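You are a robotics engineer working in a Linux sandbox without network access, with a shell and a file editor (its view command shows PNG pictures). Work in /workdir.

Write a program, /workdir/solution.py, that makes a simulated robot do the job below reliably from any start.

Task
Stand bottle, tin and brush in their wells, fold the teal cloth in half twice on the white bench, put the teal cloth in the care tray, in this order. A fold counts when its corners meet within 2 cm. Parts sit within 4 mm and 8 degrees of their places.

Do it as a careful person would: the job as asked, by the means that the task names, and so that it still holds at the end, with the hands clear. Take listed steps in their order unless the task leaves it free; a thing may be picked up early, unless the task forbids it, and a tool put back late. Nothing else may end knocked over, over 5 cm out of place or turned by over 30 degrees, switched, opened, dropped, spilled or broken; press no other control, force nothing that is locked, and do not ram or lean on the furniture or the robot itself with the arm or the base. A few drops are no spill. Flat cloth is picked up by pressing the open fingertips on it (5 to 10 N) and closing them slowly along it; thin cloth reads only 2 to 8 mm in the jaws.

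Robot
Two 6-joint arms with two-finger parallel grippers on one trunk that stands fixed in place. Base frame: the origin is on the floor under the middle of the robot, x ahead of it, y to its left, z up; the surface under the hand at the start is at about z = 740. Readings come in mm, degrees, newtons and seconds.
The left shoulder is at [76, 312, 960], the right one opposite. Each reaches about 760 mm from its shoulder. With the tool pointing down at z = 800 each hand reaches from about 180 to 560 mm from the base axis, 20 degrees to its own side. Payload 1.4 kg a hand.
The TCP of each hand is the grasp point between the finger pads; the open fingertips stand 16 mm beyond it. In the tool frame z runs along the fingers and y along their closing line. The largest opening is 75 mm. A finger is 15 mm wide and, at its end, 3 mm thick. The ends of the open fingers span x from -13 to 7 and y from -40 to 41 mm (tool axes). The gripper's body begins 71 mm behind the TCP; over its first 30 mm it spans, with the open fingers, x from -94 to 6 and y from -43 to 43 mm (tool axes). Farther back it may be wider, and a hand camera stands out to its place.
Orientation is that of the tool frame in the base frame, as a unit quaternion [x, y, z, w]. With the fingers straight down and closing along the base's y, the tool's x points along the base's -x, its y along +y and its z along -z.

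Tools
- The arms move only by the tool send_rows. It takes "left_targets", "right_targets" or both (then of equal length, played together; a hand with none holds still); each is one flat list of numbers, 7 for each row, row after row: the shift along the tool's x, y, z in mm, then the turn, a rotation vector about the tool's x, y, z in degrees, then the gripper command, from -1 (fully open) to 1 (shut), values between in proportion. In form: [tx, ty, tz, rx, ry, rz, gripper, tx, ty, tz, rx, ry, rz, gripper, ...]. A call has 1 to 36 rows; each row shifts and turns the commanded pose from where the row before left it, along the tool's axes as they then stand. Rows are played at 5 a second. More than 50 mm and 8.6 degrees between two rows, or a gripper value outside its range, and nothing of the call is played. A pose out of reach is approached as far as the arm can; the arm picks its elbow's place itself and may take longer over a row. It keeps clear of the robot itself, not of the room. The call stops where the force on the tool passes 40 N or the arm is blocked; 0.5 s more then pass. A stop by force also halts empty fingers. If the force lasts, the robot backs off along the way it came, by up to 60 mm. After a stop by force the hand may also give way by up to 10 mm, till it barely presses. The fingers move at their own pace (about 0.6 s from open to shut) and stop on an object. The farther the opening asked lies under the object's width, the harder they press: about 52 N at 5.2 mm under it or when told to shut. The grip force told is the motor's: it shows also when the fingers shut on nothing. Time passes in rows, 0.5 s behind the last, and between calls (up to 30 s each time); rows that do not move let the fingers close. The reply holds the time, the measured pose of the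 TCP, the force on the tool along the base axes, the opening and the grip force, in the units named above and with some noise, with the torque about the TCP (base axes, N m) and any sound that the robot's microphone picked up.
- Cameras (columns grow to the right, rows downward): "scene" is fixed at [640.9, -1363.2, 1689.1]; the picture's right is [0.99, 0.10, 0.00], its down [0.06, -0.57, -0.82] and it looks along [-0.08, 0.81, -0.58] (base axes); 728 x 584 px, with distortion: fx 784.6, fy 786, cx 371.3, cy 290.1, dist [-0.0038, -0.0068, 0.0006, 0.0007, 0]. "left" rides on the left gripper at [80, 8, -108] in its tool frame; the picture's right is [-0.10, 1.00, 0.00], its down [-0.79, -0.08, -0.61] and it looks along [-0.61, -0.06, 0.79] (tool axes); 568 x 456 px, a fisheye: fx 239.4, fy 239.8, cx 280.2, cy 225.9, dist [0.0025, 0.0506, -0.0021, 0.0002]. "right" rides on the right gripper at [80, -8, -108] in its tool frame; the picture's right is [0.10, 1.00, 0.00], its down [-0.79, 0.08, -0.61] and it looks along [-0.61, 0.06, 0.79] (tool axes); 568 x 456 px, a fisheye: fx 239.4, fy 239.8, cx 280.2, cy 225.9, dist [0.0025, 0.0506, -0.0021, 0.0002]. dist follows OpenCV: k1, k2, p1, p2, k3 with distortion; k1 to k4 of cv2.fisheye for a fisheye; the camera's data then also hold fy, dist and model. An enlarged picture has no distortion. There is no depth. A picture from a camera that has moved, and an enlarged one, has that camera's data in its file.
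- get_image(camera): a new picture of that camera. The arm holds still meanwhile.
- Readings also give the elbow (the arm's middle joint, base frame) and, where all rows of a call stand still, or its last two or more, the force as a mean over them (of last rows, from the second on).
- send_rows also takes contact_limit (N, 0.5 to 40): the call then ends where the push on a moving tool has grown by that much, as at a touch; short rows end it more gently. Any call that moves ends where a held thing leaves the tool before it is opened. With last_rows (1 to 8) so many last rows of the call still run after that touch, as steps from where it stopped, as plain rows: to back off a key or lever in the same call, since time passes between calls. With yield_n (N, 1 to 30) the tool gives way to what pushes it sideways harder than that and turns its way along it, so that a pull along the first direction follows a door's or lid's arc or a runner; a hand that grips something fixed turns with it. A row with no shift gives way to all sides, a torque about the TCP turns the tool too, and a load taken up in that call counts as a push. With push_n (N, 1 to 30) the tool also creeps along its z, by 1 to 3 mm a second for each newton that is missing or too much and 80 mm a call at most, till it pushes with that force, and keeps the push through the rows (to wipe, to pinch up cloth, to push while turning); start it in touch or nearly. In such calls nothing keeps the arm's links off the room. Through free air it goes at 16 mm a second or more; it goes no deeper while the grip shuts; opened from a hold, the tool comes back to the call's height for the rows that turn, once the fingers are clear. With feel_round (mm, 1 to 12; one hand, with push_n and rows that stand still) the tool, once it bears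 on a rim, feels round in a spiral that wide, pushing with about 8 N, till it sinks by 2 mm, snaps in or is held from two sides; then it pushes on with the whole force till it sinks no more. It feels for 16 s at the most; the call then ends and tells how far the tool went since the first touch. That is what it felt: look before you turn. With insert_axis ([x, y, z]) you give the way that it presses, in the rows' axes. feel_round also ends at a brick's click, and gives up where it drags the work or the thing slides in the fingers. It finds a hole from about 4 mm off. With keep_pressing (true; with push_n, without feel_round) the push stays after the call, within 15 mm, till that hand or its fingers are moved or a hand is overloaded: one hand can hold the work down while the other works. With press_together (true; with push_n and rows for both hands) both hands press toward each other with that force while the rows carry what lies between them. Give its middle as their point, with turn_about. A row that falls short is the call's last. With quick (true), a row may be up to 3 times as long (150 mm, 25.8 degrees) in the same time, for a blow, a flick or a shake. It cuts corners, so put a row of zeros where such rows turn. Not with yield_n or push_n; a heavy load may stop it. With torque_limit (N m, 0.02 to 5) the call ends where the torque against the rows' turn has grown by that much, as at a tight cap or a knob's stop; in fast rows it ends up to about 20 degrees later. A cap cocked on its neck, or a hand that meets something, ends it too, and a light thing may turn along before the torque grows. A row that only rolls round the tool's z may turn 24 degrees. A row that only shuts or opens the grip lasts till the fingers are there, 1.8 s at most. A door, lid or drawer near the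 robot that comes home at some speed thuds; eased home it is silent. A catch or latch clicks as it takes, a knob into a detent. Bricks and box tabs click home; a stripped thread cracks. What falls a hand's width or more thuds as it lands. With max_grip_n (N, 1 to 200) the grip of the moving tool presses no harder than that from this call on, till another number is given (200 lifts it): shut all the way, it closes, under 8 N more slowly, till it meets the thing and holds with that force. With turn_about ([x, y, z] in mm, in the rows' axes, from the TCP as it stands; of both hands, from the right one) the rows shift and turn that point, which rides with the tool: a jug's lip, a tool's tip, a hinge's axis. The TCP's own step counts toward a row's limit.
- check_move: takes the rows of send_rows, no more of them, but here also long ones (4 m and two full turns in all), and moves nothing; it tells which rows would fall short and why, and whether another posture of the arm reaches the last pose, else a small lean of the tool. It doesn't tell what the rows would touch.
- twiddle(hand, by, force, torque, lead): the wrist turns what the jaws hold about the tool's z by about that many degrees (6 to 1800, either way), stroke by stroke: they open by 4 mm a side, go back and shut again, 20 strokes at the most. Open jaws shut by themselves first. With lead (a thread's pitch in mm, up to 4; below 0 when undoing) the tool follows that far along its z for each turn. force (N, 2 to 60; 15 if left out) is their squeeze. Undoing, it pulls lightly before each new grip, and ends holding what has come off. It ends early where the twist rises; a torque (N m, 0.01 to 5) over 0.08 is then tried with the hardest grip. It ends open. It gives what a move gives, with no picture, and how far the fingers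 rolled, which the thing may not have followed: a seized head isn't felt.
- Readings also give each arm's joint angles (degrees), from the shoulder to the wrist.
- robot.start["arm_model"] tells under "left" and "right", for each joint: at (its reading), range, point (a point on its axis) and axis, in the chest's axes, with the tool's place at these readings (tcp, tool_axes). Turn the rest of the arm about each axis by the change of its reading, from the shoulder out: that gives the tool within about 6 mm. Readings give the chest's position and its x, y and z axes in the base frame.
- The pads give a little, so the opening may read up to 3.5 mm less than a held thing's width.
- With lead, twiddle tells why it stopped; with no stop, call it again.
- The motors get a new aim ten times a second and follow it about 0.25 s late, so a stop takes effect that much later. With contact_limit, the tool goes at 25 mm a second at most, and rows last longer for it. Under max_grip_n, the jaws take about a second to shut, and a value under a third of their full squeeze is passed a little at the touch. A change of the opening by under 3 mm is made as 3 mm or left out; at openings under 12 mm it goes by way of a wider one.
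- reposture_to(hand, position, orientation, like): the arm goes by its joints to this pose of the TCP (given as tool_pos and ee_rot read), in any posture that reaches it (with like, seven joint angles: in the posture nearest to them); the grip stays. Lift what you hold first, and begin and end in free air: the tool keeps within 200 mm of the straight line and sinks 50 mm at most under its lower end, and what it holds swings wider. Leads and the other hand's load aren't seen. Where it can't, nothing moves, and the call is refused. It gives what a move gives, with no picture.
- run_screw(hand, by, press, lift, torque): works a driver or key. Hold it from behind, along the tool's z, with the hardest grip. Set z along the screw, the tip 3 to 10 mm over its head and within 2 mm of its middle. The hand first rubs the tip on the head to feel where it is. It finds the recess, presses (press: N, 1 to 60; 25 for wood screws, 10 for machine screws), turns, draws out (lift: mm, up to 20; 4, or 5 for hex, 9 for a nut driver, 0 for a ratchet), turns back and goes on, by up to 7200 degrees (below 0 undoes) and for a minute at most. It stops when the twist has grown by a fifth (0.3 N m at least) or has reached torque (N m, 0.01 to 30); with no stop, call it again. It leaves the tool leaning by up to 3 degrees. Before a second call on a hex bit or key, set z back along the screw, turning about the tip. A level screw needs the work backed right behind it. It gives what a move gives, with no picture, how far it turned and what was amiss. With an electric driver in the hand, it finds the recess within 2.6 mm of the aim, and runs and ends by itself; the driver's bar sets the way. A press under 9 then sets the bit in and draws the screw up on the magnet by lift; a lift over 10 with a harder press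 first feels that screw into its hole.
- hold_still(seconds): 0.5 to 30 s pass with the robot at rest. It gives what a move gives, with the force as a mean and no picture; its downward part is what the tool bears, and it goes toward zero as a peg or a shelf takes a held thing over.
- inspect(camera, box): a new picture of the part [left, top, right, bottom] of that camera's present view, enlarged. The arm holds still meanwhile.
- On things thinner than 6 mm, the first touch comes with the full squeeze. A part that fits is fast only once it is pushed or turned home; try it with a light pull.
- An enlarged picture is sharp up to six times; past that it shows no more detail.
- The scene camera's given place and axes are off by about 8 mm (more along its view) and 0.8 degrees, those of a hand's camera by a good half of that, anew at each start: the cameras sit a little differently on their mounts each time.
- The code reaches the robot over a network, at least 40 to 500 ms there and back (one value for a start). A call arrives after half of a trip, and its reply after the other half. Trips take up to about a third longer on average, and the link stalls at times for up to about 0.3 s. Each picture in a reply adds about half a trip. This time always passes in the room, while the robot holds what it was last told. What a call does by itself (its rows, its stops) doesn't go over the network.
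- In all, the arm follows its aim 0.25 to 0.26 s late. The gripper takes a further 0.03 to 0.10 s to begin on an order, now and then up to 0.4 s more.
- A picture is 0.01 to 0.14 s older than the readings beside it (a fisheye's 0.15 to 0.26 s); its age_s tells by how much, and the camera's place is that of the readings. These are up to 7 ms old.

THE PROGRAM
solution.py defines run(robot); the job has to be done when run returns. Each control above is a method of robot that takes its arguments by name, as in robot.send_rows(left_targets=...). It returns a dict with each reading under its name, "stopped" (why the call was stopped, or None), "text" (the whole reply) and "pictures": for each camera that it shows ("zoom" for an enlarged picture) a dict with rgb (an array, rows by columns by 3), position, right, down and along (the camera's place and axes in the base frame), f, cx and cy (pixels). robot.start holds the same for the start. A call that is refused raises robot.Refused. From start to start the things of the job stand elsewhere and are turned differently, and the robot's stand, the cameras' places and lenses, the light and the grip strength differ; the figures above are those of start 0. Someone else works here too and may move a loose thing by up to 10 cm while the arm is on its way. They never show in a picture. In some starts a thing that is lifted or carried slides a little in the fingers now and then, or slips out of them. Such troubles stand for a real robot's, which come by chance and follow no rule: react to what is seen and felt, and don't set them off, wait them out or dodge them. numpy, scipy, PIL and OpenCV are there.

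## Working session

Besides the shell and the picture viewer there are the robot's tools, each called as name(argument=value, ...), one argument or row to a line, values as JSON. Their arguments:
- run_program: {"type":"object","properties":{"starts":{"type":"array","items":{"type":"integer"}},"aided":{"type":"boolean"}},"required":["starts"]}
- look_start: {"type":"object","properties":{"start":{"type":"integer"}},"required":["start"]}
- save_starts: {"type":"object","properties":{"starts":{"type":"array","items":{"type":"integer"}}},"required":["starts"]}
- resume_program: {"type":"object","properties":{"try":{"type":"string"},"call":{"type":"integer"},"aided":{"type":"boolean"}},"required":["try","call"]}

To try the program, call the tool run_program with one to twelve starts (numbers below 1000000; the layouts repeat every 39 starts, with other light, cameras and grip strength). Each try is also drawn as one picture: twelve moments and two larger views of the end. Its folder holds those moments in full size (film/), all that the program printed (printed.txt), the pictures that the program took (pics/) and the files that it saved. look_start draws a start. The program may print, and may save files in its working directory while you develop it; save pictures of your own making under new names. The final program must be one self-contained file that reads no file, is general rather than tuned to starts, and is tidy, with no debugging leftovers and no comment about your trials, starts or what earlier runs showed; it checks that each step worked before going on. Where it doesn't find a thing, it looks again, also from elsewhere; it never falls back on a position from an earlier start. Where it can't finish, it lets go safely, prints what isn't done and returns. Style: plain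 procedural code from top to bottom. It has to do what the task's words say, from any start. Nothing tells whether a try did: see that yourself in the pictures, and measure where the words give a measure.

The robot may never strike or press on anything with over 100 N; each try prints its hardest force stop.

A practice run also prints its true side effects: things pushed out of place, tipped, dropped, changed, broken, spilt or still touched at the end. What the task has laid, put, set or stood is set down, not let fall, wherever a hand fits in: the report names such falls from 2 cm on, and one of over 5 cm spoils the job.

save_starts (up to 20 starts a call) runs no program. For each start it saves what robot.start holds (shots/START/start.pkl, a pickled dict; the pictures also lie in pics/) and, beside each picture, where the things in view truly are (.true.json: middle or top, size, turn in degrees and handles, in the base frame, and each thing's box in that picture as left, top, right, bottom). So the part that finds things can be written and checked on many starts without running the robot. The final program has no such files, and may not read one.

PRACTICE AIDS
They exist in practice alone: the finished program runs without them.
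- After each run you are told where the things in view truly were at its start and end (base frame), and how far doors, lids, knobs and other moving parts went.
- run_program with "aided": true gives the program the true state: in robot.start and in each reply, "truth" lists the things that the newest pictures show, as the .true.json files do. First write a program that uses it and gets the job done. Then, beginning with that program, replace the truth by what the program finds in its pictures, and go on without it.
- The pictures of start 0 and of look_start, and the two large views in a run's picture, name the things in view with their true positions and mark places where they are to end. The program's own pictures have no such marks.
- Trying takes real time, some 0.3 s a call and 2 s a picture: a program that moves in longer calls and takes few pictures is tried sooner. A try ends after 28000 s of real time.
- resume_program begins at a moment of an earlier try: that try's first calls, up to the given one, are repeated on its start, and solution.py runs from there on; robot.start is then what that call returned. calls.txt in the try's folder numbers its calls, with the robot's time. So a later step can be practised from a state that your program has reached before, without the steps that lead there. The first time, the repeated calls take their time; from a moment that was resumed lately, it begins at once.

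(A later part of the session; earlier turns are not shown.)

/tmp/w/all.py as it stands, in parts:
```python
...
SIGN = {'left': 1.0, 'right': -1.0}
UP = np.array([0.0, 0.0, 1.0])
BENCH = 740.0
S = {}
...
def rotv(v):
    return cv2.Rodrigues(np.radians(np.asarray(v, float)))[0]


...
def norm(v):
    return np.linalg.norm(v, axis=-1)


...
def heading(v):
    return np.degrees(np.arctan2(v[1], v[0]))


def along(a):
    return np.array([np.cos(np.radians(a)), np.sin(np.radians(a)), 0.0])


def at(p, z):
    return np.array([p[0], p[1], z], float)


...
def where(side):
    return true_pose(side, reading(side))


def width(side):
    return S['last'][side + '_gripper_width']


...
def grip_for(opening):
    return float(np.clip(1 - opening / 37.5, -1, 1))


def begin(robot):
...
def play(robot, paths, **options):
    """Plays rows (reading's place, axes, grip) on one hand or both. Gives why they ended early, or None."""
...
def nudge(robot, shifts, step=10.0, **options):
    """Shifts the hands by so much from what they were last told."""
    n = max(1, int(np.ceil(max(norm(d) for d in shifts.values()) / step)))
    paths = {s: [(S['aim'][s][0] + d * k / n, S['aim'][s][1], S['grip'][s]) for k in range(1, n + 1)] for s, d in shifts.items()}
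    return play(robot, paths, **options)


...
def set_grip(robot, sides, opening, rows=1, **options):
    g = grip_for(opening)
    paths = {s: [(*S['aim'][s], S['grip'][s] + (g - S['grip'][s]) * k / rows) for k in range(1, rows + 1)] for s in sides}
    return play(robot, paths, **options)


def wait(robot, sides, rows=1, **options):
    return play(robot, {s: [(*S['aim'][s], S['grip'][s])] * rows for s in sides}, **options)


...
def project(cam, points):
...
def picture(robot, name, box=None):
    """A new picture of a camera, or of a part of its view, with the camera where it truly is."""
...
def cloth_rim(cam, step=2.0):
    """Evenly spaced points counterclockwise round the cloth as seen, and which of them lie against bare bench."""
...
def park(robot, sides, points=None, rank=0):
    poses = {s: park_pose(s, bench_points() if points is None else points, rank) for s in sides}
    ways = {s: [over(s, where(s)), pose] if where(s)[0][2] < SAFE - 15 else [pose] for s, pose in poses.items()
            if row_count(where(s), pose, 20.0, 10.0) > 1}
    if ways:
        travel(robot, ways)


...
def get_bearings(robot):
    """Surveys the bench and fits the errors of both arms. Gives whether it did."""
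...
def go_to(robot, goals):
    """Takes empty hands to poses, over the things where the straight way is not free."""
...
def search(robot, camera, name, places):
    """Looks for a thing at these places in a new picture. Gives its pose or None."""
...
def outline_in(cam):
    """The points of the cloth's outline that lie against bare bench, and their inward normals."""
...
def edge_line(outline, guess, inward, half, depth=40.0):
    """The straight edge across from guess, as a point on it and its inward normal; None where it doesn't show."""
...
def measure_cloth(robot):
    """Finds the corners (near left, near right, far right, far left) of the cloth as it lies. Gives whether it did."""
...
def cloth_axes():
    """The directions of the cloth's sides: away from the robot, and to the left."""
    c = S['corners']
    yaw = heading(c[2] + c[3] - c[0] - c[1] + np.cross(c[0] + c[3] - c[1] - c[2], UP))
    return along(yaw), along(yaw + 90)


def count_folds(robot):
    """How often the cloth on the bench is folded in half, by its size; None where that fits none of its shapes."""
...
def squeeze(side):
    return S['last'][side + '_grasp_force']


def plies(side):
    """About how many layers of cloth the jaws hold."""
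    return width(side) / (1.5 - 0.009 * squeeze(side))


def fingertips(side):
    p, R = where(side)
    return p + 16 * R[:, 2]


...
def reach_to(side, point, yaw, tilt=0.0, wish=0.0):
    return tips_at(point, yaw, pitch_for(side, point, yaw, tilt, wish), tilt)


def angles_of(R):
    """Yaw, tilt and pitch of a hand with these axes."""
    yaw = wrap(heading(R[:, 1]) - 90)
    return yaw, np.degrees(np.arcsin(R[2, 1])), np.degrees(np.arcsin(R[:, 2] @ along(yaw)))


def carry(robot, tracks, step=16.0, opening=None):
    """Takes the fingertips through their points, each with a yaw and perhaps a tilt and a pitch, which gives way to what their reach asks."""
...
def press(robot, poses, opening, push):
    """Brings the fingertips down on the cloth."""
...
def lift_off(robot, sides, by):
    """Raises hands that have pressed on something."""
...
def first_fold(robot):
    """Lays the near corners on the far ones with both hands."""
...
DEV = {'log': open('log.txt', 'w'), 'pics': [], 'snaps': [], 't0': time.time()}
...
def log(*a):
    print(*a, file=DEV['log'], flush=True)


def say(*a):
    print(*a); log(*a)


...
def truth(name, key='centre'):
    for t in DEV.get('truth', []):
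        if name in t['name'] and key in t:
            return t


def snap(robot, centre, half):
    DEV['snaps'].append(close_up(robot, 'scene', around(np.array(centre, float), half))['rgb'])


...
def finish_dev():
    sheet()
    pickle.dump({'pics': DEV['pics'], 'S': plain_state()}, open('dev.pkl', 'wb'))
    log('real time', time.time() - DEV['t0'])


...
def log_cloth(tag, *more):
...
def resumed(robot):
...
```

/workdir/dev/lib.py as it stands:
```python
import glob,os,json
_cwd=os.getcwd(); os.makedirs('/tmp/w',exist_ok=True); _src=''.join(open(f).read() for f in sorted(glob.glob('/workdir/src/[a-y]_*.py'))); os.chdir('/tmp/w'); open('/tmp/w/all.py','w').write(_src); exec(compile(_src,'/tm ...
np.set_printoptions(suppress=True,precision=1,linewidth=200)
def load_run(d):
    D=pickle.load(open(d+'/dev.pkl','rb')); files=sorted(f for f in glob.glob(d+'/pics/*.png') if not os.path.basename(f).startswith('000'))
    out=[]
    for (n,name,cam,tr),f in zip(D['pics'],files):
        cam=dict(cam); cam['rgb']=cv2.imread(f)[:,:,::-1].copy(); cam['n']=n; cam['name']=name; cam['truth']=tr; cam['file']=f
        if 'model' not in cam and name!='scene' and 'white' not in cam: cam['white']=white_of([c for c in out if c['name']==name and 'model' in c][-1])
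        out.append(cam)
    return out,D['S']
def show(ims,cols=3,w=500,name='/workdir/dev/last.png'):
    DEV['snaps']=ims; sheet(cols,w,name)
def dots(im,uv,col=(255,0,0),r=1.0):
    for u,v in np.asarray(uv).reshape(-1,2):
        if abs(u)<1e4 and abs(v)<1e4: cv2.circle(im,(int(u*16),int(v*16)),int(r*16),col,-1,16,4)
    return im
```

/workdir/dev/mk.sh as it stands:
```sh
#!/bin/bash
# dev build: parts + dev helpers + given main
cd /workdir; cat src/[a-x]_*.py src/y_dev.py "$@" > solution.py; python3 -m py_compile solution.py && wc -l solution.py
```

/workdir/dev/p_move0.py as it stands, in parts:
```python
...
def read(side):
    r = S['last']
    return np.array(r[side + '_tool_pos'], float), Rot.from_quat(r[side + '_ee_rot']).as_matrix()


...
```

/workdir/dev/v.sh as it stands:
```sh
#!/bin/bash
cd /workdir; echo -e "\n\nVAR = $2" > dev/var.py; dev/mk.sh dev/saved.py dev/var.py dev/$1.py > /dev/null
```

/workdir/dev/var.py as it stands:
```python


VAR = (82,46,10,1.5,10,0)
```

```bash
cd /workdir; cat > dev/m23.py <<'E'


def pinch2(robot, side, p, inward, yaw, opening, push, tilt, lead, ff):
    pose = reach_to(side, p + inward * (opening / 2 - 4), yaw, tilt * np.sign(along(yaw + 90) @ inward))
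    press(robot, {side: pose}, opening, push)
    p0 = where(side)[0]
    steps = [*np.linspace(opening, 12, int((opening - 12) / 3.3) + 1)[1:], 0.0]
    a, R = S['aim'][side]
    rows = []
    for k, w in enumerate(steps, 1):
        Rk = rotv(np.cross(inward, UP) * ff * k / len(steps)) @ R
        rows.append((a + inward * ((opening - max(w, 3)) / 2 + lead * k / len(steps)) + 16 * (R[:, 2] - Rk[:, 2]), Rk, grip_for(w)))
    play(robot, {side: rows}, push_n=push)
    for _ in range(2):
        if width(side) > 10.5:
            set_grip(robot, [side], 0, 1, push_n=push)
    return (where(side)[0] - p0) @ inward, angles_of(where(side)[1])[1] * np.sign(along(yaw + 90) @ inward)


def run(robot):
    import os, re
    n = int(re.search(r'start(\d+)', os.getcwd()).group(1)); k = n // 39; j = [9, 22, 31, 35].index(n % 39)
    try:
        begin(robot)
        assert get_bearings(robot)
        log_cloth('surveyed')
        assert count_folds(robot) == 0
        first_fold(robot)
        assert count_folds(robot) == 1
        DEV['snaps'] = DEV['snaps'][-1:]
        side = 'left'
        for trial, end in enumerate([2, 3, 2, 3]):
            v = (4 * k + j + (0, 3, 2, 5)[trial]) % len(VAR)
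            ahead, left = cloth_axes()
            yaw = heading(ahead)
            inward = left if end == 2 else -left
            point = S['corners'][end] - 82 * ahead
            set_grip(robot, [side], 75)
            go_to(robot, {side: reach_to(side, point + inward * 19 + 45 * UP, yaw)})
            wait(robot, [side])
            line = edge_line(outline_in(picture(robot, side)), point, inward, 20.0)
            if not line:
                log('TRIAL none'); continue
            c0 = np.array(truth('cloth')['own_corners'])
            went, tilt = pinch2(robot, side, line[0], inward, yaw, *VAR[v])
            got, tips = (width(side), squeeze(side), round(plies(side), 1)), fingertips(side)
            lift_off(robot, [side], 45)
            carry(robot, {side: [(at(tips, BENCH + 60) + 30 * inward, yaw)]})
            snap(robot, line[0] + 40 * inward + 20 * UP, 100)
            DEV['pics'][-1][2]['tag'] = (line[0], inward, fingertips(side))
            c1 = np.array(truth('cloth')['own_corners'])
            log('TRIAL', trial, v, got[0], got[1], got[2], round(went), round(tilt, 1), round((c1[end] - c0[end]) @ inward), round(c1[end][2] - 741), round(plies(side), 1))
            carry(robot, {side: [(at(tips, BENCH + 35) + 5 * inward, yaw), (at(tips, BENCH + 9) - 4 * inward, yaw)]})
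            set_grip(robot, [side], 24)
            carry(robot, {side: [(at(line[0], BENCH + 9) - 12 * inward, yaw), (at(line[0], BENCH + 55) - 12 * inward, yaw)]}, 6.0)
            if trial % 2: measure_cloth(robot)
    finally:
        finish_dev()
E
dev/v.sh m23 "[(46,10,1.5,10,0),(46,10,1.5,10,3),(46,16,1.0,10,0),(46,10,2.5,-8,0),(58,10,1.5,10,0),(38,10,1.5,10,0)]"
```

```text
(no output)
```

run_program(
  starts=[9,22,31,35,48,61,70,74,87,100,109,113],
  aided=true,
)

```text
start 9: the program ran to its end; ended at 265 s after 169 calls; force stops 0; side effects: none; picture: runs/040_start9/film.png
truly, at the start (base frame, mm): polish bottle middle [583.0, 402.0, 797.0], turned 16.0 degrees; wax tin middle [348.0, 379.0, 756.0], turned -12.0 degrees; upholstery brush middle [430.0, 552.0, 758.0], turned 23.0 degrees; teal cloth middle [472.0, 139.0, 741.0], its own corners [[297.0, 318.0, 741.0], [297.0, -25.0, 741.0], [638.0, -33.0, 741.0], [639.0, 311.0, 741.0]], 100% lying open; white bench top [595.0, 135.0, 740.0], turned -90.0 degrees; care tray top [411.0, -175.0, 744.0], turned -90.0 degrees; care tray middle [445.0, -175.0, 752.0], turned -90.0 degrees
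truly, at the end (base frame, mm): polish bottle middle [583.0, 402.0, 797.0], turned 16.0 degrees; wax tin middle [348.0, 379.0, 756.0], turned -12.0 degrees; upholstery brush middle [430.0, 552.0, 758.0], turned 23.0 degrees; teal cloth middle [387.0, 160.0, 743.0], its own corners [[452.0, 342.0, 747.0], [464.0, 3.0, 753.0], [468.0, -13.0, 741.0], [461.0, 329.0, 743.0]], 51% lying open; white bench top [595.0, 135.0, 740.0], turned -90.0 degrees; care tray top [411.0, -175.0, 744.0], turned -90.0 degrees; care tray middle [445.0, -175.0, 752.0], turned -90.0 degrees

start 22: the program ran to its end; ended at 295 s after 168 calls; force stops 0; side effects: none; picture: runs/040_start22/film.png
truly, at the start (base frame, mm): polish bottle middle [565.0, 404.0, 797.0], turned 11.0 degrees; wax tin middle [473.0, 426.0, 756.0], turned -64.0 degrees; upholstery brush middle [325.0, 354.0, 758.0], turned -99.0 degrees; teal cloth middle [490.0, 110.0, 741.0], its own corners [[335.0, 307.0, 741.0], [298.0, -35.0, 741.0], [636.0, -79.0, 741.0], [674.0, 262.0, 741.0]], 100% lying open; white bench top [545.0, 85.0, 740.0], turned -90.0 degrees; care tray top [361.0, -225.0, 744.0], turned -90.0 degrees; care tray middle [395.0, -225.0, 752.0], turned -90.0 degrees
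truly, at the end (base frame, mm): polish bottle middle [565.0, 404.0, 797.0], turned 11.0 degrees; wax tin middle [473.0, 426.0, 756.0], turned -64.0 degrees; upholstery brush middle [316.0, 363.0, 755.0], turned -122.0 degrees; teal cloth middle [395.0, 152.0, 743.0], its own corners [[462.0, 330.0, 741.0], [474.0, -5.0, 750.0], [480.0, -16.0, 741.0], [455.0, 320.0, 741.0]], 51% lying open; white bench top [545.0, 85.0, 740.0], turned -90.0 degrees; care tray top [361.0, -225.0, 744.0], turned -90.0 degrees

start 31: the program ran to its end; ended at 274 s after 158 calls; force stops 0; side effects: none; picture: runs/040_start31/film.png
truly, at the start (base frame, mm): polish bottle middle [504.0, 446.0, 797.0], turned -155.0 degrees; wax tin middle [378.0, 519.0, 756.0], turned 102.0 degrees; upholstery brush middle [320.0, 422.0, 758.0], turned -87.0 degrees; teal cloth middle [465.0, 178.0, 741.0], its own corners [[260.0, 322.0, 741.0], [323.0, -16.0, 741.0], [660.0, 40.0, 741.0], [597.0, 378.0, 741.0]], 100% lying open; white bench top [545.0, 135.0, 740.0], turned -90.0 degrees; care tray top [361.0, -175.0, 744.0], turned -90.0 degrees; care tray middle [395.0, -175.0, 752.0], turned -90.0 degrees
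truly, at the end (base frame, mm): polish bottle middle [504.0, 446.0, 797.0], turned -155.0 degrees; wax tin middle [378.0, 519.0, 756.0], turned 102.0 degrees; upholstery brush middle [320.0, 422.0, 758.0], turned -87.0 degrees; teal cloth middle [400.0, 132.0, 743.0], its own corners [[453.0, 311.0, 744.0], [486.0, -26.0, 757.0], [493.0, -23.0, 741.0], [457.0, 312.0, 741.0]], 50% lying open; white bench top [545.0, 135.0, 740.0], turned -90.0 degrees; care tray top [361.0, -175.0, 744.0], turned -90.0 degrees; care tray middle [395.0, -175.0, 752.0], turned -90.0 degrees

start 35: the program ran to its end; ended at 217 s after 171 calls; force stops 0; side effects: none; picture: runs/040_start35/film.png
truly, at the start (base frame, mm): polish bottle middle [411.0, 470.0, 797.0], turned -111.0 degrees; wax tin middle [302.0, 489.0, 756.0], turned 40.0 degrees; upholstery brush middle [300.0, 381.0, 758.0], turned 31.0 degrees; teal cloth middle [395.0, 98.0, 741.0], its own corners [[220.0, 277.0, 741.0], [220.0, -66.0, 741.0], [561.0, -74.0, 741.0], [562.0, 270.0, 741.0]], 100% lying open; white bench top [495.0, 85.0, 740.0], turned -90.0 degrees; care tray top [311.0, -225.0, 744.0], turned -90.0 degrees; care tray middle [345.0, -225.0, 752.0], turned -90.0 degrees
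truly, at the end (base frame, mm): polish bottle middle [411.0, 470.0, 797.0], turned -111.0 degrees; wax tin middle [302.0, 489.0, 756.0], turned 40.0 degrees; upholstery brush middle [300.0, 381.0, 758.0], turned 31.0 degrees; teal cloth middle [416.0, 118.0, 744.0], its own corners [[479.0, 293.0, 741.0], [501.0, -41.0, 751.0], [508.0, -43.0, 741.0], [461.0, 293.0, 741.0]], 51% lying open; white bench top [495.0, 85.0, 740.0], turned -90.0 degrees; care tray top [311.0, -225.0, 744.0], turned -90.0 degrees; care tray middle [345.0, -225.0, 752.0], turned -90.0 degrees

start 48: the program ran to its end; ended at 225 s after 170 calls; force stops 0; side effects: none; picture: runs/040_start48/film.png
truly, at the start (base frame, mm): polish bottle middle [583.0, 402.0, 797.0], turned 16.0 degrees; wax tin middle [348.0, 379.0, 756.0], turned -12.0 degrees; upholstery brush middle [430.0, 552.0, 758.0], turned 23.0 degrees; teal cloth middle [472.0, 139.0, 741.0], its own corners [[297.0, 318.0, 741.0], [297.0, -25.0, 741.0], [638.0, -33.0, 741.0], [639.0, 311.0, 741.0]], 100% lying open; white bench top [595.0, 135.0, 740.0], turned -90.0 degrees; care tray top [411.0, -175.0, 744.0], turned -90.0 degrees; care tray middle [445.0, -175.0, 752.0], turned -90.0 degrees
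truly, at the end (base frame, mm): polish bottle middle [583.0, 402.0, 797.0], turned 16.0 degrees; wax tin middle [348.0, 379.0, 756.0], turned -12.0 degrees; upholstery brush middle [430.0, 552.0, 758.0], turned 23.0 degrees; teal cloth middle [409.0, 142.0, 744.0], its own corners [[492.0, 292.0, 743.0], [488.0, -9.0, 751.0], [482.0, -32.0, 741.0], [486.0, 308.0, 741.0]], 52% lying open; white bench top [595.0, 135.0, 740.0], turned -90.0 degrees; care tray top [411.0, -175.0, 744.0], turned -90.0 degrees; care tray middle [445.0, -175.0, 752.0], turned -90.0 degrees

start 61: the program ran to its end; ended at 279 s after 158 calls; force stops 0; side effects: none; picture: runs/040_start61/film.png
truly, at the start (base frame, mm): polish bottle middle [565.0, 404.0, 797.0], turned 11.0 degrees; wax tin middle [473.0, 426.0, 756.0], turned -64.0 degrees; upholstery brush middle [325.0, 354.0, 758.0], turned -99.0 degrees; teal cloth middle [490.0, 110.0, 741.0], its own corners [[335.0, 307.0, 741.0], [298.0, -35.0, 741.0], [636.0, -79.0, 741.0], [674.0, 262.0, 741.0]], 100% lying open; white bench top [545.0, 85.0, 740.0], turned -90.0 degrees; care tray top [361.0, -225.0, 744.0], turned -90.0 degrees; care tray middle [395.0, -225.0, 752.0], turned -90.0 degrees
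truly, at the end (base frame, mm): polish bottle middle [565.0, 404.0, 797.0], turned 11.0 degrees; wax tin middle [473.0, 426.0, 756.0], turned -64.0 degrees; upholstery brush middle [325.0, 354.0, 758.0], turned -99.0 degrees; teal cloth middle [414.0, 98.0, 743.0], its own corners [[475.0, 278.0, 741.0], [506.0, -60.0, 747.0], [500.0, -61.0, 741.0], [458.0, 273.0, 741.0]], 50% lying open; white bench top [545.0, 85.0, 740.0], turned -90.0 degrees; care tray top [361.0, -225.0, 744.0], turned -90.0 degrees; care tray middle [395.0, -225.0, 752.0], turned -90.0 degrees

start 70: the program ran to its end; ended at 174 s after 121 calls; force stops 0; side effects: none; picture: runs/040_start70/film.png
truly, at the start (base frame, mm): polish bottle middle [504.0, 446.0, 797.0], turned -155.0 degrees; wax tin middle [379.0, 519.0, 756.0], turned 102.0 degrees; upholstery brush middle [320.0, 422.0, 758.0], turned -87.0 degrees; teal cloth middle [465.0, 178.0, 741.0], its own corners [[260.0, 321.0, 741.0], [323.0, -16.0, 741.0], [660.0, 40.0, 741.0], [597.0, 377.0, 741.0]], 100% lying open; white bench top [545.0, 135.0, 740.0], turned -90.0 degrees; care tray top [361.0, -175.0, 744.0], turned -90.0 degrees; care tray middle [395.0, -175.0, 752.0], turned -90.0 degrees
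truly, at the end (base frame, mm): polish bottle middle [504.0, 446.0, 797.0], turned -155.0 degrees; wax tin middle [379.0, 519.0, 756.0], turned 102.0 degrees; upholstery brush middle [320.0, 422.0, 758.0], turned -87.0 degrees; teal cloth middle [388.0, 121.0, 743.0], its own corners [[458.0, 296.0, 753.0], [465.0, -41.0, 745.0], [476.0, -42.0, 741.0], [454.0, 298.0, 741.0]], 52% lying open; white bench top [545.0, 135.0, 740.0], turned -90.0 degrees; care tray top [361.0, -175.0, 744.0], turned -90.0 degrees; care tray middle [395.0, -175.0, 752.0], turned -90.0 degrees

start 74: the program ran to its end; ended at 187 s after 149 calls; force stops 0; side effects: none; picture: runs/040_start74/film.png
truly, at the start (base frame, mm): polish bottle middle [411.0, 470.0, 797.0], turned -111.0 degrees; wax tin middle [302.0, 489.0, 756.0], turned 40.0 degrees; upholstery brush middle [300.0, 381.0, 758.0], turned 31.0 degrees; teal cloth middle [395.0, 98.0, 741.0], its own corners [[220.0, 277.0, 741.0], [220.0, -66.0, 741.0], [561.0, -74.0, 741.0], [562.0, 270.0, 741.0]], 100% lying open; white bench top [495.0, 85.0, 740.0], turned -90.0 degrees; care tray top [311.0, -225.0, 744.0], turned -90.0 degrees; care tray middle [345.0, -225.0, 752.0], turned -90.0 degrees
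truly, at the end (base frame, mm): polish bottle middle [411.0, 470.0, 797.0], turned -111.0 degrees; wax tin middle [302.0, 489.0, 756.0], turned 40.0 degrees; upholstery brush middle [300.0, 381.0, 758.0], turned 31.0 degrees; teal cloth middle [400.0, 82.0, 743.0], its own corners [[465.0, 260.0, 742.0], [482.0, -78.0, 760.0], [493.0, -79.0, 741.0], [461.0, 262.0, 741.0]], 52% lying open; white bench top [495.0, 85.0, 740.0], turned -90.0 degrees; care tray top [311.0, -225.0, 744.0], turned -90.0 degrees; care tray middle [345.0, -225.0, 752.0], turned -90.0 degrees

start 87: the program ran to its end; ended at 287 s after 172 calls; force stops 0; side effects: none; picture: runs/040_start87/film.png
truly, at the start (base frame, mm): polish bottle middle [583.0, 402.0, 797.0], turned 16.0 degrees; wax tin middle [348.0, 379.0, 756.0], turned -12.0 degrees; upholstery brush middle [430.0, 552.0, 758.0], turned 23.0 degrees; teal cloth middle [472.0, 139.0, 741.0], its own corners [[297.0, 318.0, 741.0], [297.0, -25.0, 741.0], [638.0, -33.0, 741.0], [639.0, 311.0, 741.0]], 100% lying open; white bench top [595.0, 135.0, 740.0], turned -90.0 degrees; care tray top [411.0, -175.0, 744.0], turned -90.0 degrees; care tray middle [445.0, -175.0, 752.0], turned -90.0 degrees
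truly, at the end (base frame, mm): polish bottle middle [583.0, 402.0, 797.0], turned 16.0 degrees; wax tin middle [348.0, 379.0, 756.0], turned -12.0 degrees; upholstery brush middle [430.0, 552.0, 758.0], turned 23.0 degrees; teal cloth middle [394.0, 128.0, 743.0], its own corners [[446.0, 307.0, 743.0], [485.0, -27.0, 752.0], [480.0, -35.0, 741.0], [451.0, 304.0, 741.0]], 50% lying open; white bench top [595.0, 135.0, 740.0], turned -90.0 degrees; care tray top [411.0, -175.0, 744.0], turned -90.0 degrees; care tray middle [445.0, -175.0, 752.0], turned -90.0 degrees

start 100: the program ran to its end; ended at 239 s after 156 calls; force stops 0; side effects: none; picture: runs/040_start100/film.png
truly, at the start (base frame, mm): polish bottle middle [565.0, 404.0, 797.0], turned 11.0 degrees; wax tin middle [473.0, 426.0, 756.0], turned -64.0 degrees; upholstery brush middle [325.0, 354.0, 758.0], turned -99.0 degrees; teal cloth middle [490.0, 110.0, 741.0], its own corners [[335.0, 307.0, 741.0], [298.0, -35.0, 741.0], [636.0, -79.0, 741.0], [674.0, 262.0, 741.0]], 100% lying open; white bench top [545.0, 85.0, 740.0], turned -90.0 degrees; care tray top [361.0, -225.0, 744.0], turned -90.0 degrees; care tray middle [395.0, -225.0, 752.0], turned -90.0 degrees
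truly, at the end (base frame, mm): polish bottle middle [565.0, 404.0, 797.0], turned 11.0 degrees; wax tin middle [473.0, 426.0, 756.0], turned -64.0 degrees; upholstery brush middle [325.0, 354.0, 758.0], turned -99.0 degrees; teal cloth middle [394.0, 96.0, 743.0], its own corners [[470.0, 257.0, 749.0], [475.0, -61.0, 752.0], [473.0, -69.0, 741.0], [441.0, 253.0, 741.0]], 51% lying open; white bench top [545.0, 85.0, 740.0], turned -90.0 degrees; care tray top [361.0, -225.0, 744.0], turned -90.0 degrees; care tray middle [395.0, -225.0, 752.0], turned -90.0 degrees

start 109: the program ran to its end; ended at 225 s after 138 calls; force stops 0; side effects: none; picture: runs/040_start109/film.png
truly, at the start (base frame, mm): polish bottle middle [504.0, 446.0, 797.0], turned -155.0 degrees; wax tin middle [379.0, 519.0, 756.0], turned 102.0 degrees; upholstery brush middle [320.0, 422.0, 758.0], turned -87.0 degrees; teal cloth middle [465.0, 178.0, 741.0], its own corners [[260.0, 321.0, 741.0], [323.0, -16.0, 741.0], [660.0, 40.0, 741.0], [597.0, 377.0, 741.0]], 100% lying open; white bench top [545.0, 135.0, 740.0], turned -90.0 degrees; care tray top [361.0, -175.0, 744.0], turned -90.0 degrees; care tray middle [395.0, -175.0, 752.0], turned -90.0 degrees
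truly, at the end (base frame, mm): polish bottle middle [504.0, 446.0, 797.0], turned -155.0 degrees; wax tin middle [379.0, 519.0, 756.0], turned 102.0 degrees; upholstery brush middle [320.0, 422.0, 758.0], turned -87.0 degrees; teal cloth middle [395.0, 142.0, 743.0], its own corners [[483.0, 293.0, 742.0], [469.0, -20.0, 747.0], [467.0, -31.0, 741.0], [477.0, 305.0, 741.0]], 52% lying open; white bench top [545.0, 135.0, 740.0], turned -90.0 degrees; care tray top [361.0, -175.0, 744.0], turned -90.0 degrees; care tray middle [395.0, -175.0, 752.0], turned -90.0 degrees

start 113: the program ran to its end; ended at 235 s after 167 calls; force stops 0; side effects: none; picture: runs/040_start113/film.png
truly, at the start (base frame, mm): polish bottle middle [411.0, 470.0, 797.0], turned -111.0 degrees; wax tin middle [302.0, 489.0, 756.0], turned 40.0 degrees; upholstery brush middle [300.0, 381.0, 758.0], turned 31.0 degrees; teal cloth middle [395.0, 98.0, 741.0], its own corners [[220.0, 277.0, 741.0], [220.0, -66.0, 741.0], [561.0, -74.0, 741.0], [562.0, 270.0, 741.0]], 100% lying open; white bench top [495.0, 85.0, 740.0], turned -90.0 degrees; care tray top [311.0, -225.0, 744.0], turned -90.0 degrees; care tray middle [345.0, -225.0, 752.0], turned -90.0 degrees
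truly, at the end (base frame, mm): polish bottle middle [411.0, 470.0, 797.0], turned -111.0 degrees; wax tin middle [302.0, 489.0, 756.0], turned 40.0 degrees; upholstery brush middle [300.0, 381.0, 758.0], turned 31.0 degrees; teal cloth middle [385.0, 150.0, 743.0], its own corners [[444.0, 329.0, 742.0], [466.0, -11.0, 750.0], [466.0, -15.0, 741.0], [442.0, 321.0, 741.0]], 50% lying open; white bench top [495.0, 85.0, 740.0], turned -90.0 degrees; care tray top [311.0, -225.0, 744.0], turned -90.0 degrees; care tray middle [345.0, -225.0, 752.0], turned -90.0 degrees
```

```bash
cd /workdir; cat > dev/a34.py <<'E'
import glob,sys
T={}
for d in sorted(glob.glob(f'/workdir/runs/{sys.argv[1]}_start*')):
    for l in open(d+'/log.txt'):
        if l.startswith('TRIAL') and 'none' not in l:
            a=l.split()[1:]
            T.setdefault(a[1],[]).append((a[0],f"{'RLrl'[int(a[0])]}{d.split('start')[1]}: w{a[2]} g{float(a[3]):.0f} pl{a[4]}>{a[9]} go{a[5]} t{a[6]} c{a[7]},{a[8]}"))
for v in sorted(T):
    print(v); [print('   ',x[1]) for x in sorted(T[v],key=lambda x:'0213'.index(x[0]))]
E
python3 dev/a34.py 040
```

```text
0
    R70: w4.8 g54 pl4.7>4.6 go15 t-2.1 c16,49
    R9: w4.8 g54 pl4.7>4.3 go14 t-2.1 c26,49
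    r48: w4.0 g10 pl2.8>2.4 go16 t-1.4 c19,45
    L100: w3.7 g18 pl2.8>2.4 go24 t0.6 c53,2
    L35: w4.2 g12 pl3.0>2.5 go25 t1.0 c43,4
    l22: w4.1 g12 pl2.9>2.6 go21 t-0.2 c53,66
1
    R22: w4.8 g60 pl5.0>4.6 go15 t0.8 c29,51
    R74: w4.3 g53 pl4.2>4.2 go14 t1.3 c29,47
    r113: w3.9 g15 pl2.9>2.3 go15 t1.0 c16,45
    r61: w3.8 g60 pl4.0>3.5 go12 t0.3 c35,44
    L109: w4.8 g11 pl3.4>2.6 go25 t4.2 c22,41
    L48: w4.0 g12 pl2.9>2.7 go24 t3.8 c34,55
    l31: w8.3 g48 pl7.8>7.7 go25 t4.0 c48,14
    l87: w2.7 g54 pl2.7>2.7 go21 t3.7 c65,80
2
    R31: w6.1 g24 pl4.7>4.6 go17 t-2.1 c22,44
    R87: w3.9 g54 pl3.8>3.9 go15 t-2.4 c21,59
    r70: w9.6 g50 pl9.2>7.6 go14 t-2.6 c-4,0
    r9: w11.2 g54 pl11.0>11.0 go14 t-2.8 c-5,0
    L113: w2.8 g52 pl2.7>2.7 go22 t-0.8 c34,44
    L61: w4.3 g60 pl4.5>4.4 go21 t-0.4 c34,58
    l100: w4.1 g14 pl3.0>2.3 go21 t-0.1 c12,47
    l35: w3.6 g9 pl2.5>2.1 go23 t0.0 c45,68
3
    R100: w4.4 g61 pl4.6>4.6 go8 t0.8 c20,43
    R35: w4.8 g52 pl4.7>4.4 go9 t1.7 c23,34
    r22: w10.5 g56 pl10.6>10.5 go8 t1.3 c-8,0
    r74: w6.2 g21 pl4.7>3.8 go7 t1.2 c25,44
    L9: w3.2 g54 pl3.1>3.2 go12 t3.0 c24,35
    l109: w4.6 g12 pl3.3>3.0 go13 t2.9 c25,46
    l48: w3.4 g54 pl3.4>3.4 go10 t2.4 c23,44
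4
    R109: w8.2 g39 pl7.1>4.2 go15 t-3.1 c22,29
    R48: w11.5 g54 pl11.3>10.2 go17 t-2.8 c-5,0
    r31: w7.6 g20 pl5.7>3.8 go17 t-4.0 c36,40
    r87: w7.5 g45 pl6.8>3.2 go14 t-3.6 c28,46
    L22: w7.5 g31 pl6.2>2.6 go26 t-0.1 c65,78
    L74: w8.6 g50 pl8.2>3.0 go29 t0.2 c46,62
    l113: w4.7 g10 pl3.3>2.7 go31 t0.2 c52,64
    l61: w4.3 g12 pl3.1>2.6 go28 t0.1 c80,55
5
    R113: w3.0 g7 pl2.1>1.9 go11 t-1.9 c2,13
    R61: w3.4 g17 pl2.5>2.1 go4 t-3.5 c1,32
    r100: w3.0 g18 pl2.2>2.2 go12 t-2.4 c26,71
    r35: w3.6 g18 pl2.7>2.4 go11 t-1.4 c7,0
    L31: w3.6 g10 pl2.6>2.6 go21 t0.7 c42,4
    L87: w2.4 g12 pl1.7>1.7 go20 t0.8 c2,0
    l9: w3.1 g16 pl2.3>2.3 go20 t0.7 c24,0
```

```bash
cd /workdir; cat > dev/a32.py <<'E'
exec(open('/workdir/dev/lib.py').read())
ims=[]
for r in ('038_start26','038_start14'):
    P,S0=load_run('runs/'+r)
    L=open('runs/'+r+'/log.txt').read().split('\n')
    i=next(k for k,l in enumerate(L) if l.startswith('release'))
    n=int(L[i+1].split('#')[1].split()[0])
    Q=[c for c in P if c['n']>n]
    ims+=[Q[0]['rgb'],Q[1]['rgb']]
    z=Q[3]; t=[v for k,v in z['truth'].items() if 'cloth' in k][0]
    for k in (3,2):
        uv=project(z,np.array(t['own_corners'][k],float)-[20,0,0]).astype(int)
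        im=cv2.copyMakeBorder(z['rgb'],100,100,100,100,0)
        ims.append(cv2.resize(im[uv[1]+40:uv[1]+160,uv[0]+25:uv[0]+175],None,fx=3,fy=3,interpolation=cv2.INTER_CUBIC))
show(ims,4,420)
E
python3 dev/a32.py; grep -n "^release" -A3 runs/038_start26/log.txt | head -3 | cut -c1-60
```

```text
400:release [array([471.9, 292.4, 746.9]), array([494.6, -20
401-  #282 t328.2 l n1 p[472.6 292.4 763.7] d[ 0.1 -1.9  4.4
402-  #282 t328.2 r n1 p[494.  -26.7 761.5] d[0.4 1.4 4.7] d
```

View /workdir/dev/last.png

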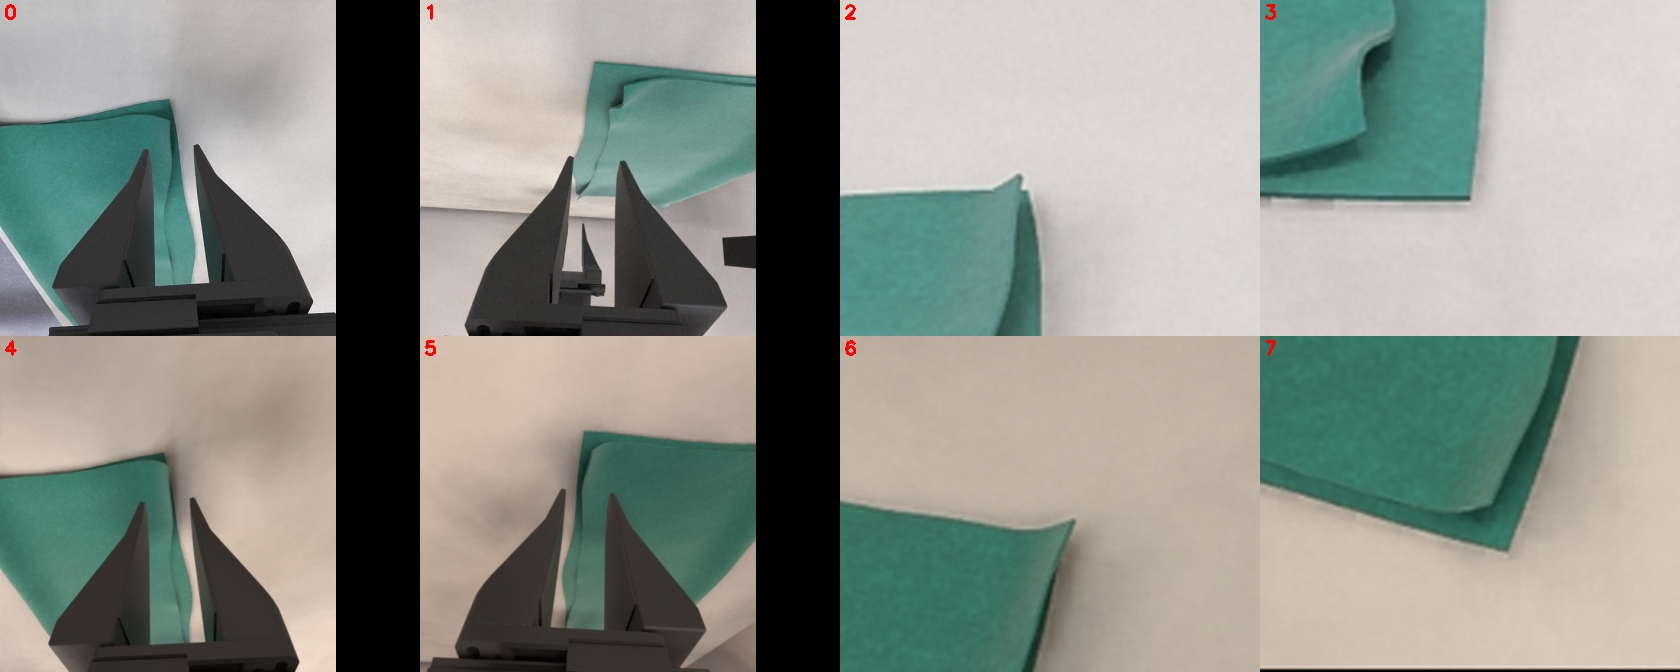

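```bash
cd /workdir; cat > dev/m24.py <<'E'


def run(robot):
    try:
        n = resumed(robot)
        assert count_folds(robot) == 1
        DEV['snaps'] = []
        ahead, left = cloth_axes()
        def rel(tag):
            picture(robot, 'scene'); c = np.array(truth('cloth')['own_corners']).astype(int); say(tag, c.tolist())
        rel('start')
        for side, k, push, by in VAR:
            s = SIGN[side]
            point = S['corners'][k] - 42 * ahead - s * 32 * left
            yaw = heading(ahead) - 90 * s
            set_grip(robot, [side], 75)
            go_to(robot, {side: reach_to(side, point + 45 * UP, yaw)})
            pose = reach_to(side, point + 3 * UP, yaw)
            press(robot, {side: pose}, 6, push)
            p0 = where(side)[0]
            goal = p0 + by[0] * ahead + by[1] * s * left
            for _ in range(3):
                if norm((goal - where(side)[0])[:2]) > 2.5:
                    nudge(robot, {side: at(goal - where(side)[0], 0)}, step=3, push_n=push)
            say('moved', where(side)[0] - p0)
            lift_off(robot, [side], 50)
            rel(side)
            DEV['snaps'].append(picture(robot, side, [150, 40, 410, 250])['rgb'])
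            park(robot, [side])
        snap(robot, S['corners'].mean(0), 190)
    finally:
        finish_dev()
E
dev/v.sh m24 "[('right',2,3,(14,4)),('left',3,3,(4,8)),('right',2,6,(-8,0))]"
```

```text
(no output)
```

resume_program(
  try="038_start26",
  call=286,
  aided=true,
)

```text
start 26: the program ran to its end; ended at 409 s after 57 calls; force stops 0; side effects: none; picture: runs/041_start26/film.png
truly, at the start (base frame, mm): polish bottle middle [686.0, 290.0, 797.0], turned -56.0 degrees; wax tin middle [449.0, 472.0, 756.0], turned -9.0 degrees; upholstery brush middle [568.0, 287.0, 758.0], turned -114.0 degrees; teal cloth middle [582.0, 48.0, 741.0], its own corners [[391.0, 210.0, 741.0], [422.0, -132.0, 741.0], [763.0, -108.0, 741.0], [732.0, 234.0, 741.0]], 100% lying open; white bench top [695.0, 35.0, 740.0], turned -90.0 degrees; care tray top [511.0, -275.0, 744.0], turned -90.0 degrees; care tray middle [545.0, -275.0, 752.0], turned -90.0 degrees
truly, at the end (base frame, mm): polish bottle middle [653.0, -195.0, 801.0], turned -116.0 degrees; wax tin middle [654.0, -253.0, 760.0], turned -61.0 degrees; upholstery brush middle [654.0, -332.0, 762.0], turned -90.0 degrees; teal cloth middle [457.0, 142.0, 743.0], its own corners [[529.0, 312.0, 749.0], [529.0, -16.0, 748.0], [549.0, -23.0, 741.0], [529.0, 320.0, 741.0]], 54% lying open; white bench top [695.0, 35.0, 740.0], turned -90.0 degrees; care tray top [510.0, -276.0, 744.0], turned -90.0 degrees; care tray middle [544.0, -276.0, 752.0], turned -90.0 degrees
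start [[525, 302, 753], [529, -22, 747], [548, -30, 741], [525, 312, 741]]
moved [14.4  2.3 -0.2]
right [[521, 307, 753], [544, -17, 748], [564, -23, 741], [521, 317, 741]]
moved [ 5.6  7.1 -0.4]
left [[527, 314, 750], [544, -14, 748], [563, -20, 741], [527, 322, 741]]
moved [-2.6  3.3 -0.8]
right [[529, 312, 749], [529, -16, 748], [549, -23, 741], [529, 320, 741]]
```

```bash
cd /workdir; cat > dev/a35.py <<'E'
import glob,re,sys,ast,numpy as np
np.set_printoptions(suppress=True,precision=1,linewidth=200)
f=lambda s,k:np.array(re.search(' '+k+r'\[([^\]]*)\]',s).group(1).split(),float)
def true(l): return np.array(ast.literal_eval(l.split('TRUE')[1].split('top')[0].strip()),float)
R=[]
for d in sorted(sum([glob.glob(f'/workdir/runs/{r}_start*') for r in sys.argv[1:]],[])):
    L=open(d+'/log.txt').read().replace('np.float64','').split('\n')
    i=next((k for k,l in enumerate(L) if l.startswith('dragged ')),None)
    if i is None or 'TRUE' not in L[i+1]: continue
    j=next(k for k in range(i,len(L)) if L[k].startswith('measured'))
    c,e=true(L[i+1]),true(L[j+1])
    r=next(k for k in range(i,len(L)) if L[k].startswith('release'))
    rel=np.array(re.findall(r'[-\d.]+',L[r].split(')] [')[0]),float).reshape(2,3)
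    pin=[k for k in range(i) if L[k].startswith('PINCH')][-1]
    pv=re.findall(r'[-\d.]+',L[pin])
    seen=re.findall(r'array\(\[([^\]]*)\]',L[i])
    out=[]
    for n,(s,a,b) in enumerate((('l',0,3),('r',1,2))):
        p=f([l for l in L[i-6:i] if f' {s} n' in l][-1],'p')
        far=np.array(seen[n].split(','),float) if len(seen)==2 else c[b]
        left=e[3]-e[2]; ahead=np.array([left[1],-left[0],0])/np.linalg.norm(left)
        D=far[0]-p[0]; tail=(e[a]-rel[n])@ahead
        out+=[D,c[b][0]-p[0],p[2]-756,tail,(e[a]-e[b])@ahead,float(pv[-2+n]) if len(pv)==8 else 0]
    R.append(out); print(d.split('/')[-1].replace('start',''),np.array(out[:6]),np.array(out[6:]))
R=np.array(R)
for o in (0,6):
    X=np.c_[np.ones(len(R)),R[:,o]-255,R[:,o+2]-122]; w=np.linalg.lstsq(X,R[:,o+3],rcond=None)[0]
    print('fit',np.round(w,2).tolist(),'sd tail',R[:,o+3].std().round(1),'res',(R[:,o+3]-X@w).std().round(1), 'mean off',R[:,o+4].mean().round(1),R[:,o+4].std().round(1))
E
python3 dev/a35.py 035 037 038 040 | sed 's/  */ /g; s/\. /.0 /g'
```

```text
035_1 [246.2 246.9 122.0 30.0 2.8 35.1] [249.6 248.0 121.8 26.0 -5.7 35.8]
035_16 [246.2 246.1 122.7 32.9 5.8 37.0 ] [249.2 249.2 125.1 27.1 -5.7 32.5]
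035_18 [249.5 249.2 122.8 32.9 2.8 37.4] [248.9 248.4 121.8 30.0 -3.7 38.6]
035_24 [250.1 249.2 119.5 25.0 -4.0 37.4] [247.9 247.3 124.7 30.3 -3.5 35.6]
035_26 [249.3 249.0 121.7 30.3 0.9 40.1] [251.0 250.4 121.9 24.7 0.2 38.0 ]
035_29 [251.7 252.1 121.1 30.3 3.8 35.7] [251.8 251.3 123.2 27.1 -5.8 34.7]
035_36 [246.1 245.1 123.3 30.8 3.9 36.7] [252.7 251.9 123.8 20.5 -3.8 32.1]
035_38 [253.3 253.5 121.2 33.3 3.8 37.5] [249.8 249.2 124.6 29.4 -4.6 35.8]
035_5 [249.2 249.3 123.4 36.5 4.9 41.8] [251.9 252.1 122.2 23.9 -5.6 36.0 ]
035_6 [243.5 243.5 121.8 26.1 -4.0 32.9] [246.8 246.9 123.2 27.0 -4.5 33.8]
035_7 [255.1 256.2 120.9 34.0 1.9 36.9] [251.2 250.2 124.8 21.0 -5.9 36.8]
037_100 [247.8 247.6 122.2 31.9 2.9 40.4] [249.1 247.9 123.3 27.1 -8.7 35.3]
037_109 [247.5 247.3 119.8 23.9 -5.1 38.2] [249.6 249.8 124.2 28.0 -5.7 37.6]
037_113 [253.4 252.8 119.3 31.6 2.9 36.1] [254.5 253.6 121.2 28.7 -7.7 32.6]
037_22 [246.1 246.6 122.4 34.4 3.9 40.1] [245.4 245.7 124.3 28.8 -5.7 33.5]
037_31 [248.9 249.0 122.2 32.6 0.9 34.7] [248.2 247.8 124.8 25.9 -6.7 37.0 ]
037_35 [247.2 246.9 122.7 30.0 2.8 35.1] [251.4 250.4 122.0 27.9 -5.8 33.6]
037_48 [247.4 247.4 122.2 32.1 1.9 37.2] [248.6 248.5 123.1 27.2 -6.8 33.2]
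037_61 [246.7 247.4 122.0 29.0 -1.2 39.7] [248.9 248.5 122.5 25.7 -8.7 35.1]
037_70 [248.8 248.7 121.3 29.4 0.8 35.7] [249.9 250.1 122.8 30.5 -7.7 35.6]
037_74 [252.4 252.7 120.8 29.3 0.9 36.4] [251.2 250.7 122.5 28.6 -5.8 32.9]
037_87 [249.6 248.6 121.6 29.9 -0.1 38.5] [250.6 249.8 123.7 25.7 -5.6 33.5]
037_9 [249.9 249.1 121.5 35.4 4.9 35.6] [249.9 249.2 123.6 30.4 -6.9 35.9]
038_1 [249.2 266.6 122.2 45.2 1.0 35.9] [249.9 257.4 122.1 31.4 -8.0 34.1]
038_11 [249.4 248.6 121.4 25.1 -3.2 36.7] [250.1 249.6 123.4 25.7 -9.8 39.5]
038_14 [249.4 249.0 122.0 32.2 2.9 35.6] [250.8 250.0 122.6 28.0 -5.8 34.3]
038_15 [251.2 250.8 120.7 35.3 3.9 31.6] [251.6 250.9 122.3 20.1 -7.0 35.5]
038_19 [252.5 252.7 120.7 27.0 -1.2 35.8] [251.3 250.9 121.0 25.8 -9.8 33.7]
038_24 [250.1 248.8 122.3 29.8 -1.0 42.2] [246.6 245.2 123.9 23.7 -6.0 34.4]
038_26 [248.2 247.9 122.6 29.2 -0.8 41.3] [264.7 264.9 122.2 14.6 -18.3 36.0 ]
038_32 [247.7 246.6 123.2 29.0 2.0 36.8] [248.4 247.2 124.6 26.9 -1.8 34.3]
038_38 [250.5 250.0 123.0 30.5 -0.2 36.3] [250.2 249.8 123.0 26.8 -9.8 34.7]
038_7 [251.9 252.9 122.4 33.1 1.8 34.4] [249.5 247.4 123.6 28.2 -6.8 37.8]
040_100 [249.7 249.1 120.5 31.4 1.9 39.3] [249.5 248.6 123.1 25.9 -7.7 35.0 ]
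040_109 [247.5 247.5 120.0 24.1 -4.0 37.3] [248.4 248.4 124.7 26.4 -6.7 37.4]
040_113 [250.5 250.8 119.2 25.5 -3.2 36.2] [252.6 251.3 121.7 30.4 -6.6 33.5]
040_22 [251.0 250.7 122.2 32.4 1.8 38.0 ] [251.9 251.8 121.2 25.7 -8.6 33.1]
040_31 [250.8 250.4 118.8 29.9 1.7 36.4] [249.7 249.6 122.0 33.1 -9.5 35.9]
040_35 [253.7 253.8 121.3 24.8 -2.1 35.4] [255.9 254.9 120.8 23.9 -9.8 32.8]
040_48 [249.4 249.1 120.1 26.7 -4.1 39.2] [249.8 249.0 122.2 28.7 -4.7 32.8]
040_61 [244.5 244.5 122.4 29.2 -0.1 36.7] [248.6 248.0 123.7 27.0 -5.7 34.7]
040_70 [247.4 247.8 121.1 28.3 0.8 33.8] [248.2 247.7 123.1 28.9 -8.6 36.0 ]
040_74 [248.4 249.0 120.4 23.9 -4.2 36.9] [250.8 251.0 121.9 26.0 -10.7 33.9]
040_87 [251.1 250.9 121.6 31.9 2.9 37.7] [250.5 250.0 124.0 27.6 -2.7 33.4]
040_9 [251.6 251.0 121.5 28.0 -1.1 37.7] [251.1 250.0 123.1 32.1 -8.5 32.9]
fit [34.2, 0.52, 1.91] sd tail 3.9 res 3.3 mean off 0.7 2.8
fit [24.14, -0.78, -0.87] sd tail 3.3 res 2.6 mean off -6.7 2.8
```

```bash
cd /workdir; cat > dev/a36.py <<'E'
exec(open('/workdir/dev/lib.py').read())
ims=[]
for d in sorted(glob.glob('runs/040_start*')):
    P,S0=load_run(d)
    T=[l.split() for l in open(d+'/log.txt') if l.startswith('TRIAL') and 'none' not in l]
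    for c,t in zip([c for c in P if 'tag' in c],T):
        p,inward,tips=c['tag']
        if inward[1]<0: continue
        side=np.cross(inward,UP)
        rim=cloth_rim(c)[0]
        a,dd=(rim-p)@side,(rim-p)@inward
        prof=[dd[(a>lo)&(a<lo+30)].min() if ((a>lo)&(a<lo+30)).any() else 99 for lo in (-75,-45,-15,15,45)]
        print(len(ims),d[-3:],'v',t[2],'pl',t[5],'z',t[9],np.round(prof).astype(int), round((tips-p)@inward))
        ims.append(dots(c['rgb'].copy(),project(c,[p+k*side for k in range(-80,81,10)]),r=2))
show(ims,6,280)
E
python3 dev/a36.py
```

```text
0 100 v 3 pl 4.6 z 43 [57 68 87 71 60] 58
1 100 v 5 pl 2.2 z 71 [68 65 80 82 87] 55
2 109 v 4 pl 7.1 z 29 [57 57 78 46 54] 71
3 113 v 5 pl 2.1 z 13 [74 82 59 23 27] 57
4 113 v 1 pl 2.9 z 45 [81 80 98 69 67] 66
5 t22 v 1 pl 5.0 z 51 [64 61 70 88 66] 65
6 t22 v 3 pl 10.6 z 0 [39 -5 -4 -3 -4] 61
7 t31 v 2 pl 4.7 z 44 [51 63 99 99 99] 65
8 t31 v 4 pl 5.7 z 40 [66 62 67 68 52] 71
9 t35 v 3 pl 4.7 z 34 [35 31 84 61 48] 59
10 t35 v 5 pl 2.7 z 0 [62 49 46 13 14] 57
11 t48 v 4 pl 11.3 z 0 [26 12 12  2  0] 75
12 t48 v 0 pl 2.8 z 45 [60 62 90 99 99] 65
13 t61 v 5 pl 2.5 z 32 [37 32 59 46 23] 47
14 t61 v 1 pl 4.0 z 44 [59 58 66 66 56] 67
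15 t70 v 0 pl 4.7 z 49 [78 82 90 73 66] 65
16 t70 v 2 pl 9.2 z 0 [ 0 -2  4 -1 -3] 62
17 t74 v 1 pl 4.2 z 47 [74 71 96 95 93] 66
18 t74 v 3 pl 4.7 z 44 [63 61 82 79 77] 57
19 t87 v 2 pl 3.8 z 59 [59 63 93 65 65] 65
20 t87 v 4 pl 6.8 z 46 [ 99  99 100  64  56] 69
21 rt9 v 0 pl 4.7 z 49 [87 87 92 90 89] 62
22 rt9 v 2 pl 11.0 z 0 [30  5  0 -4 -7] 63
```

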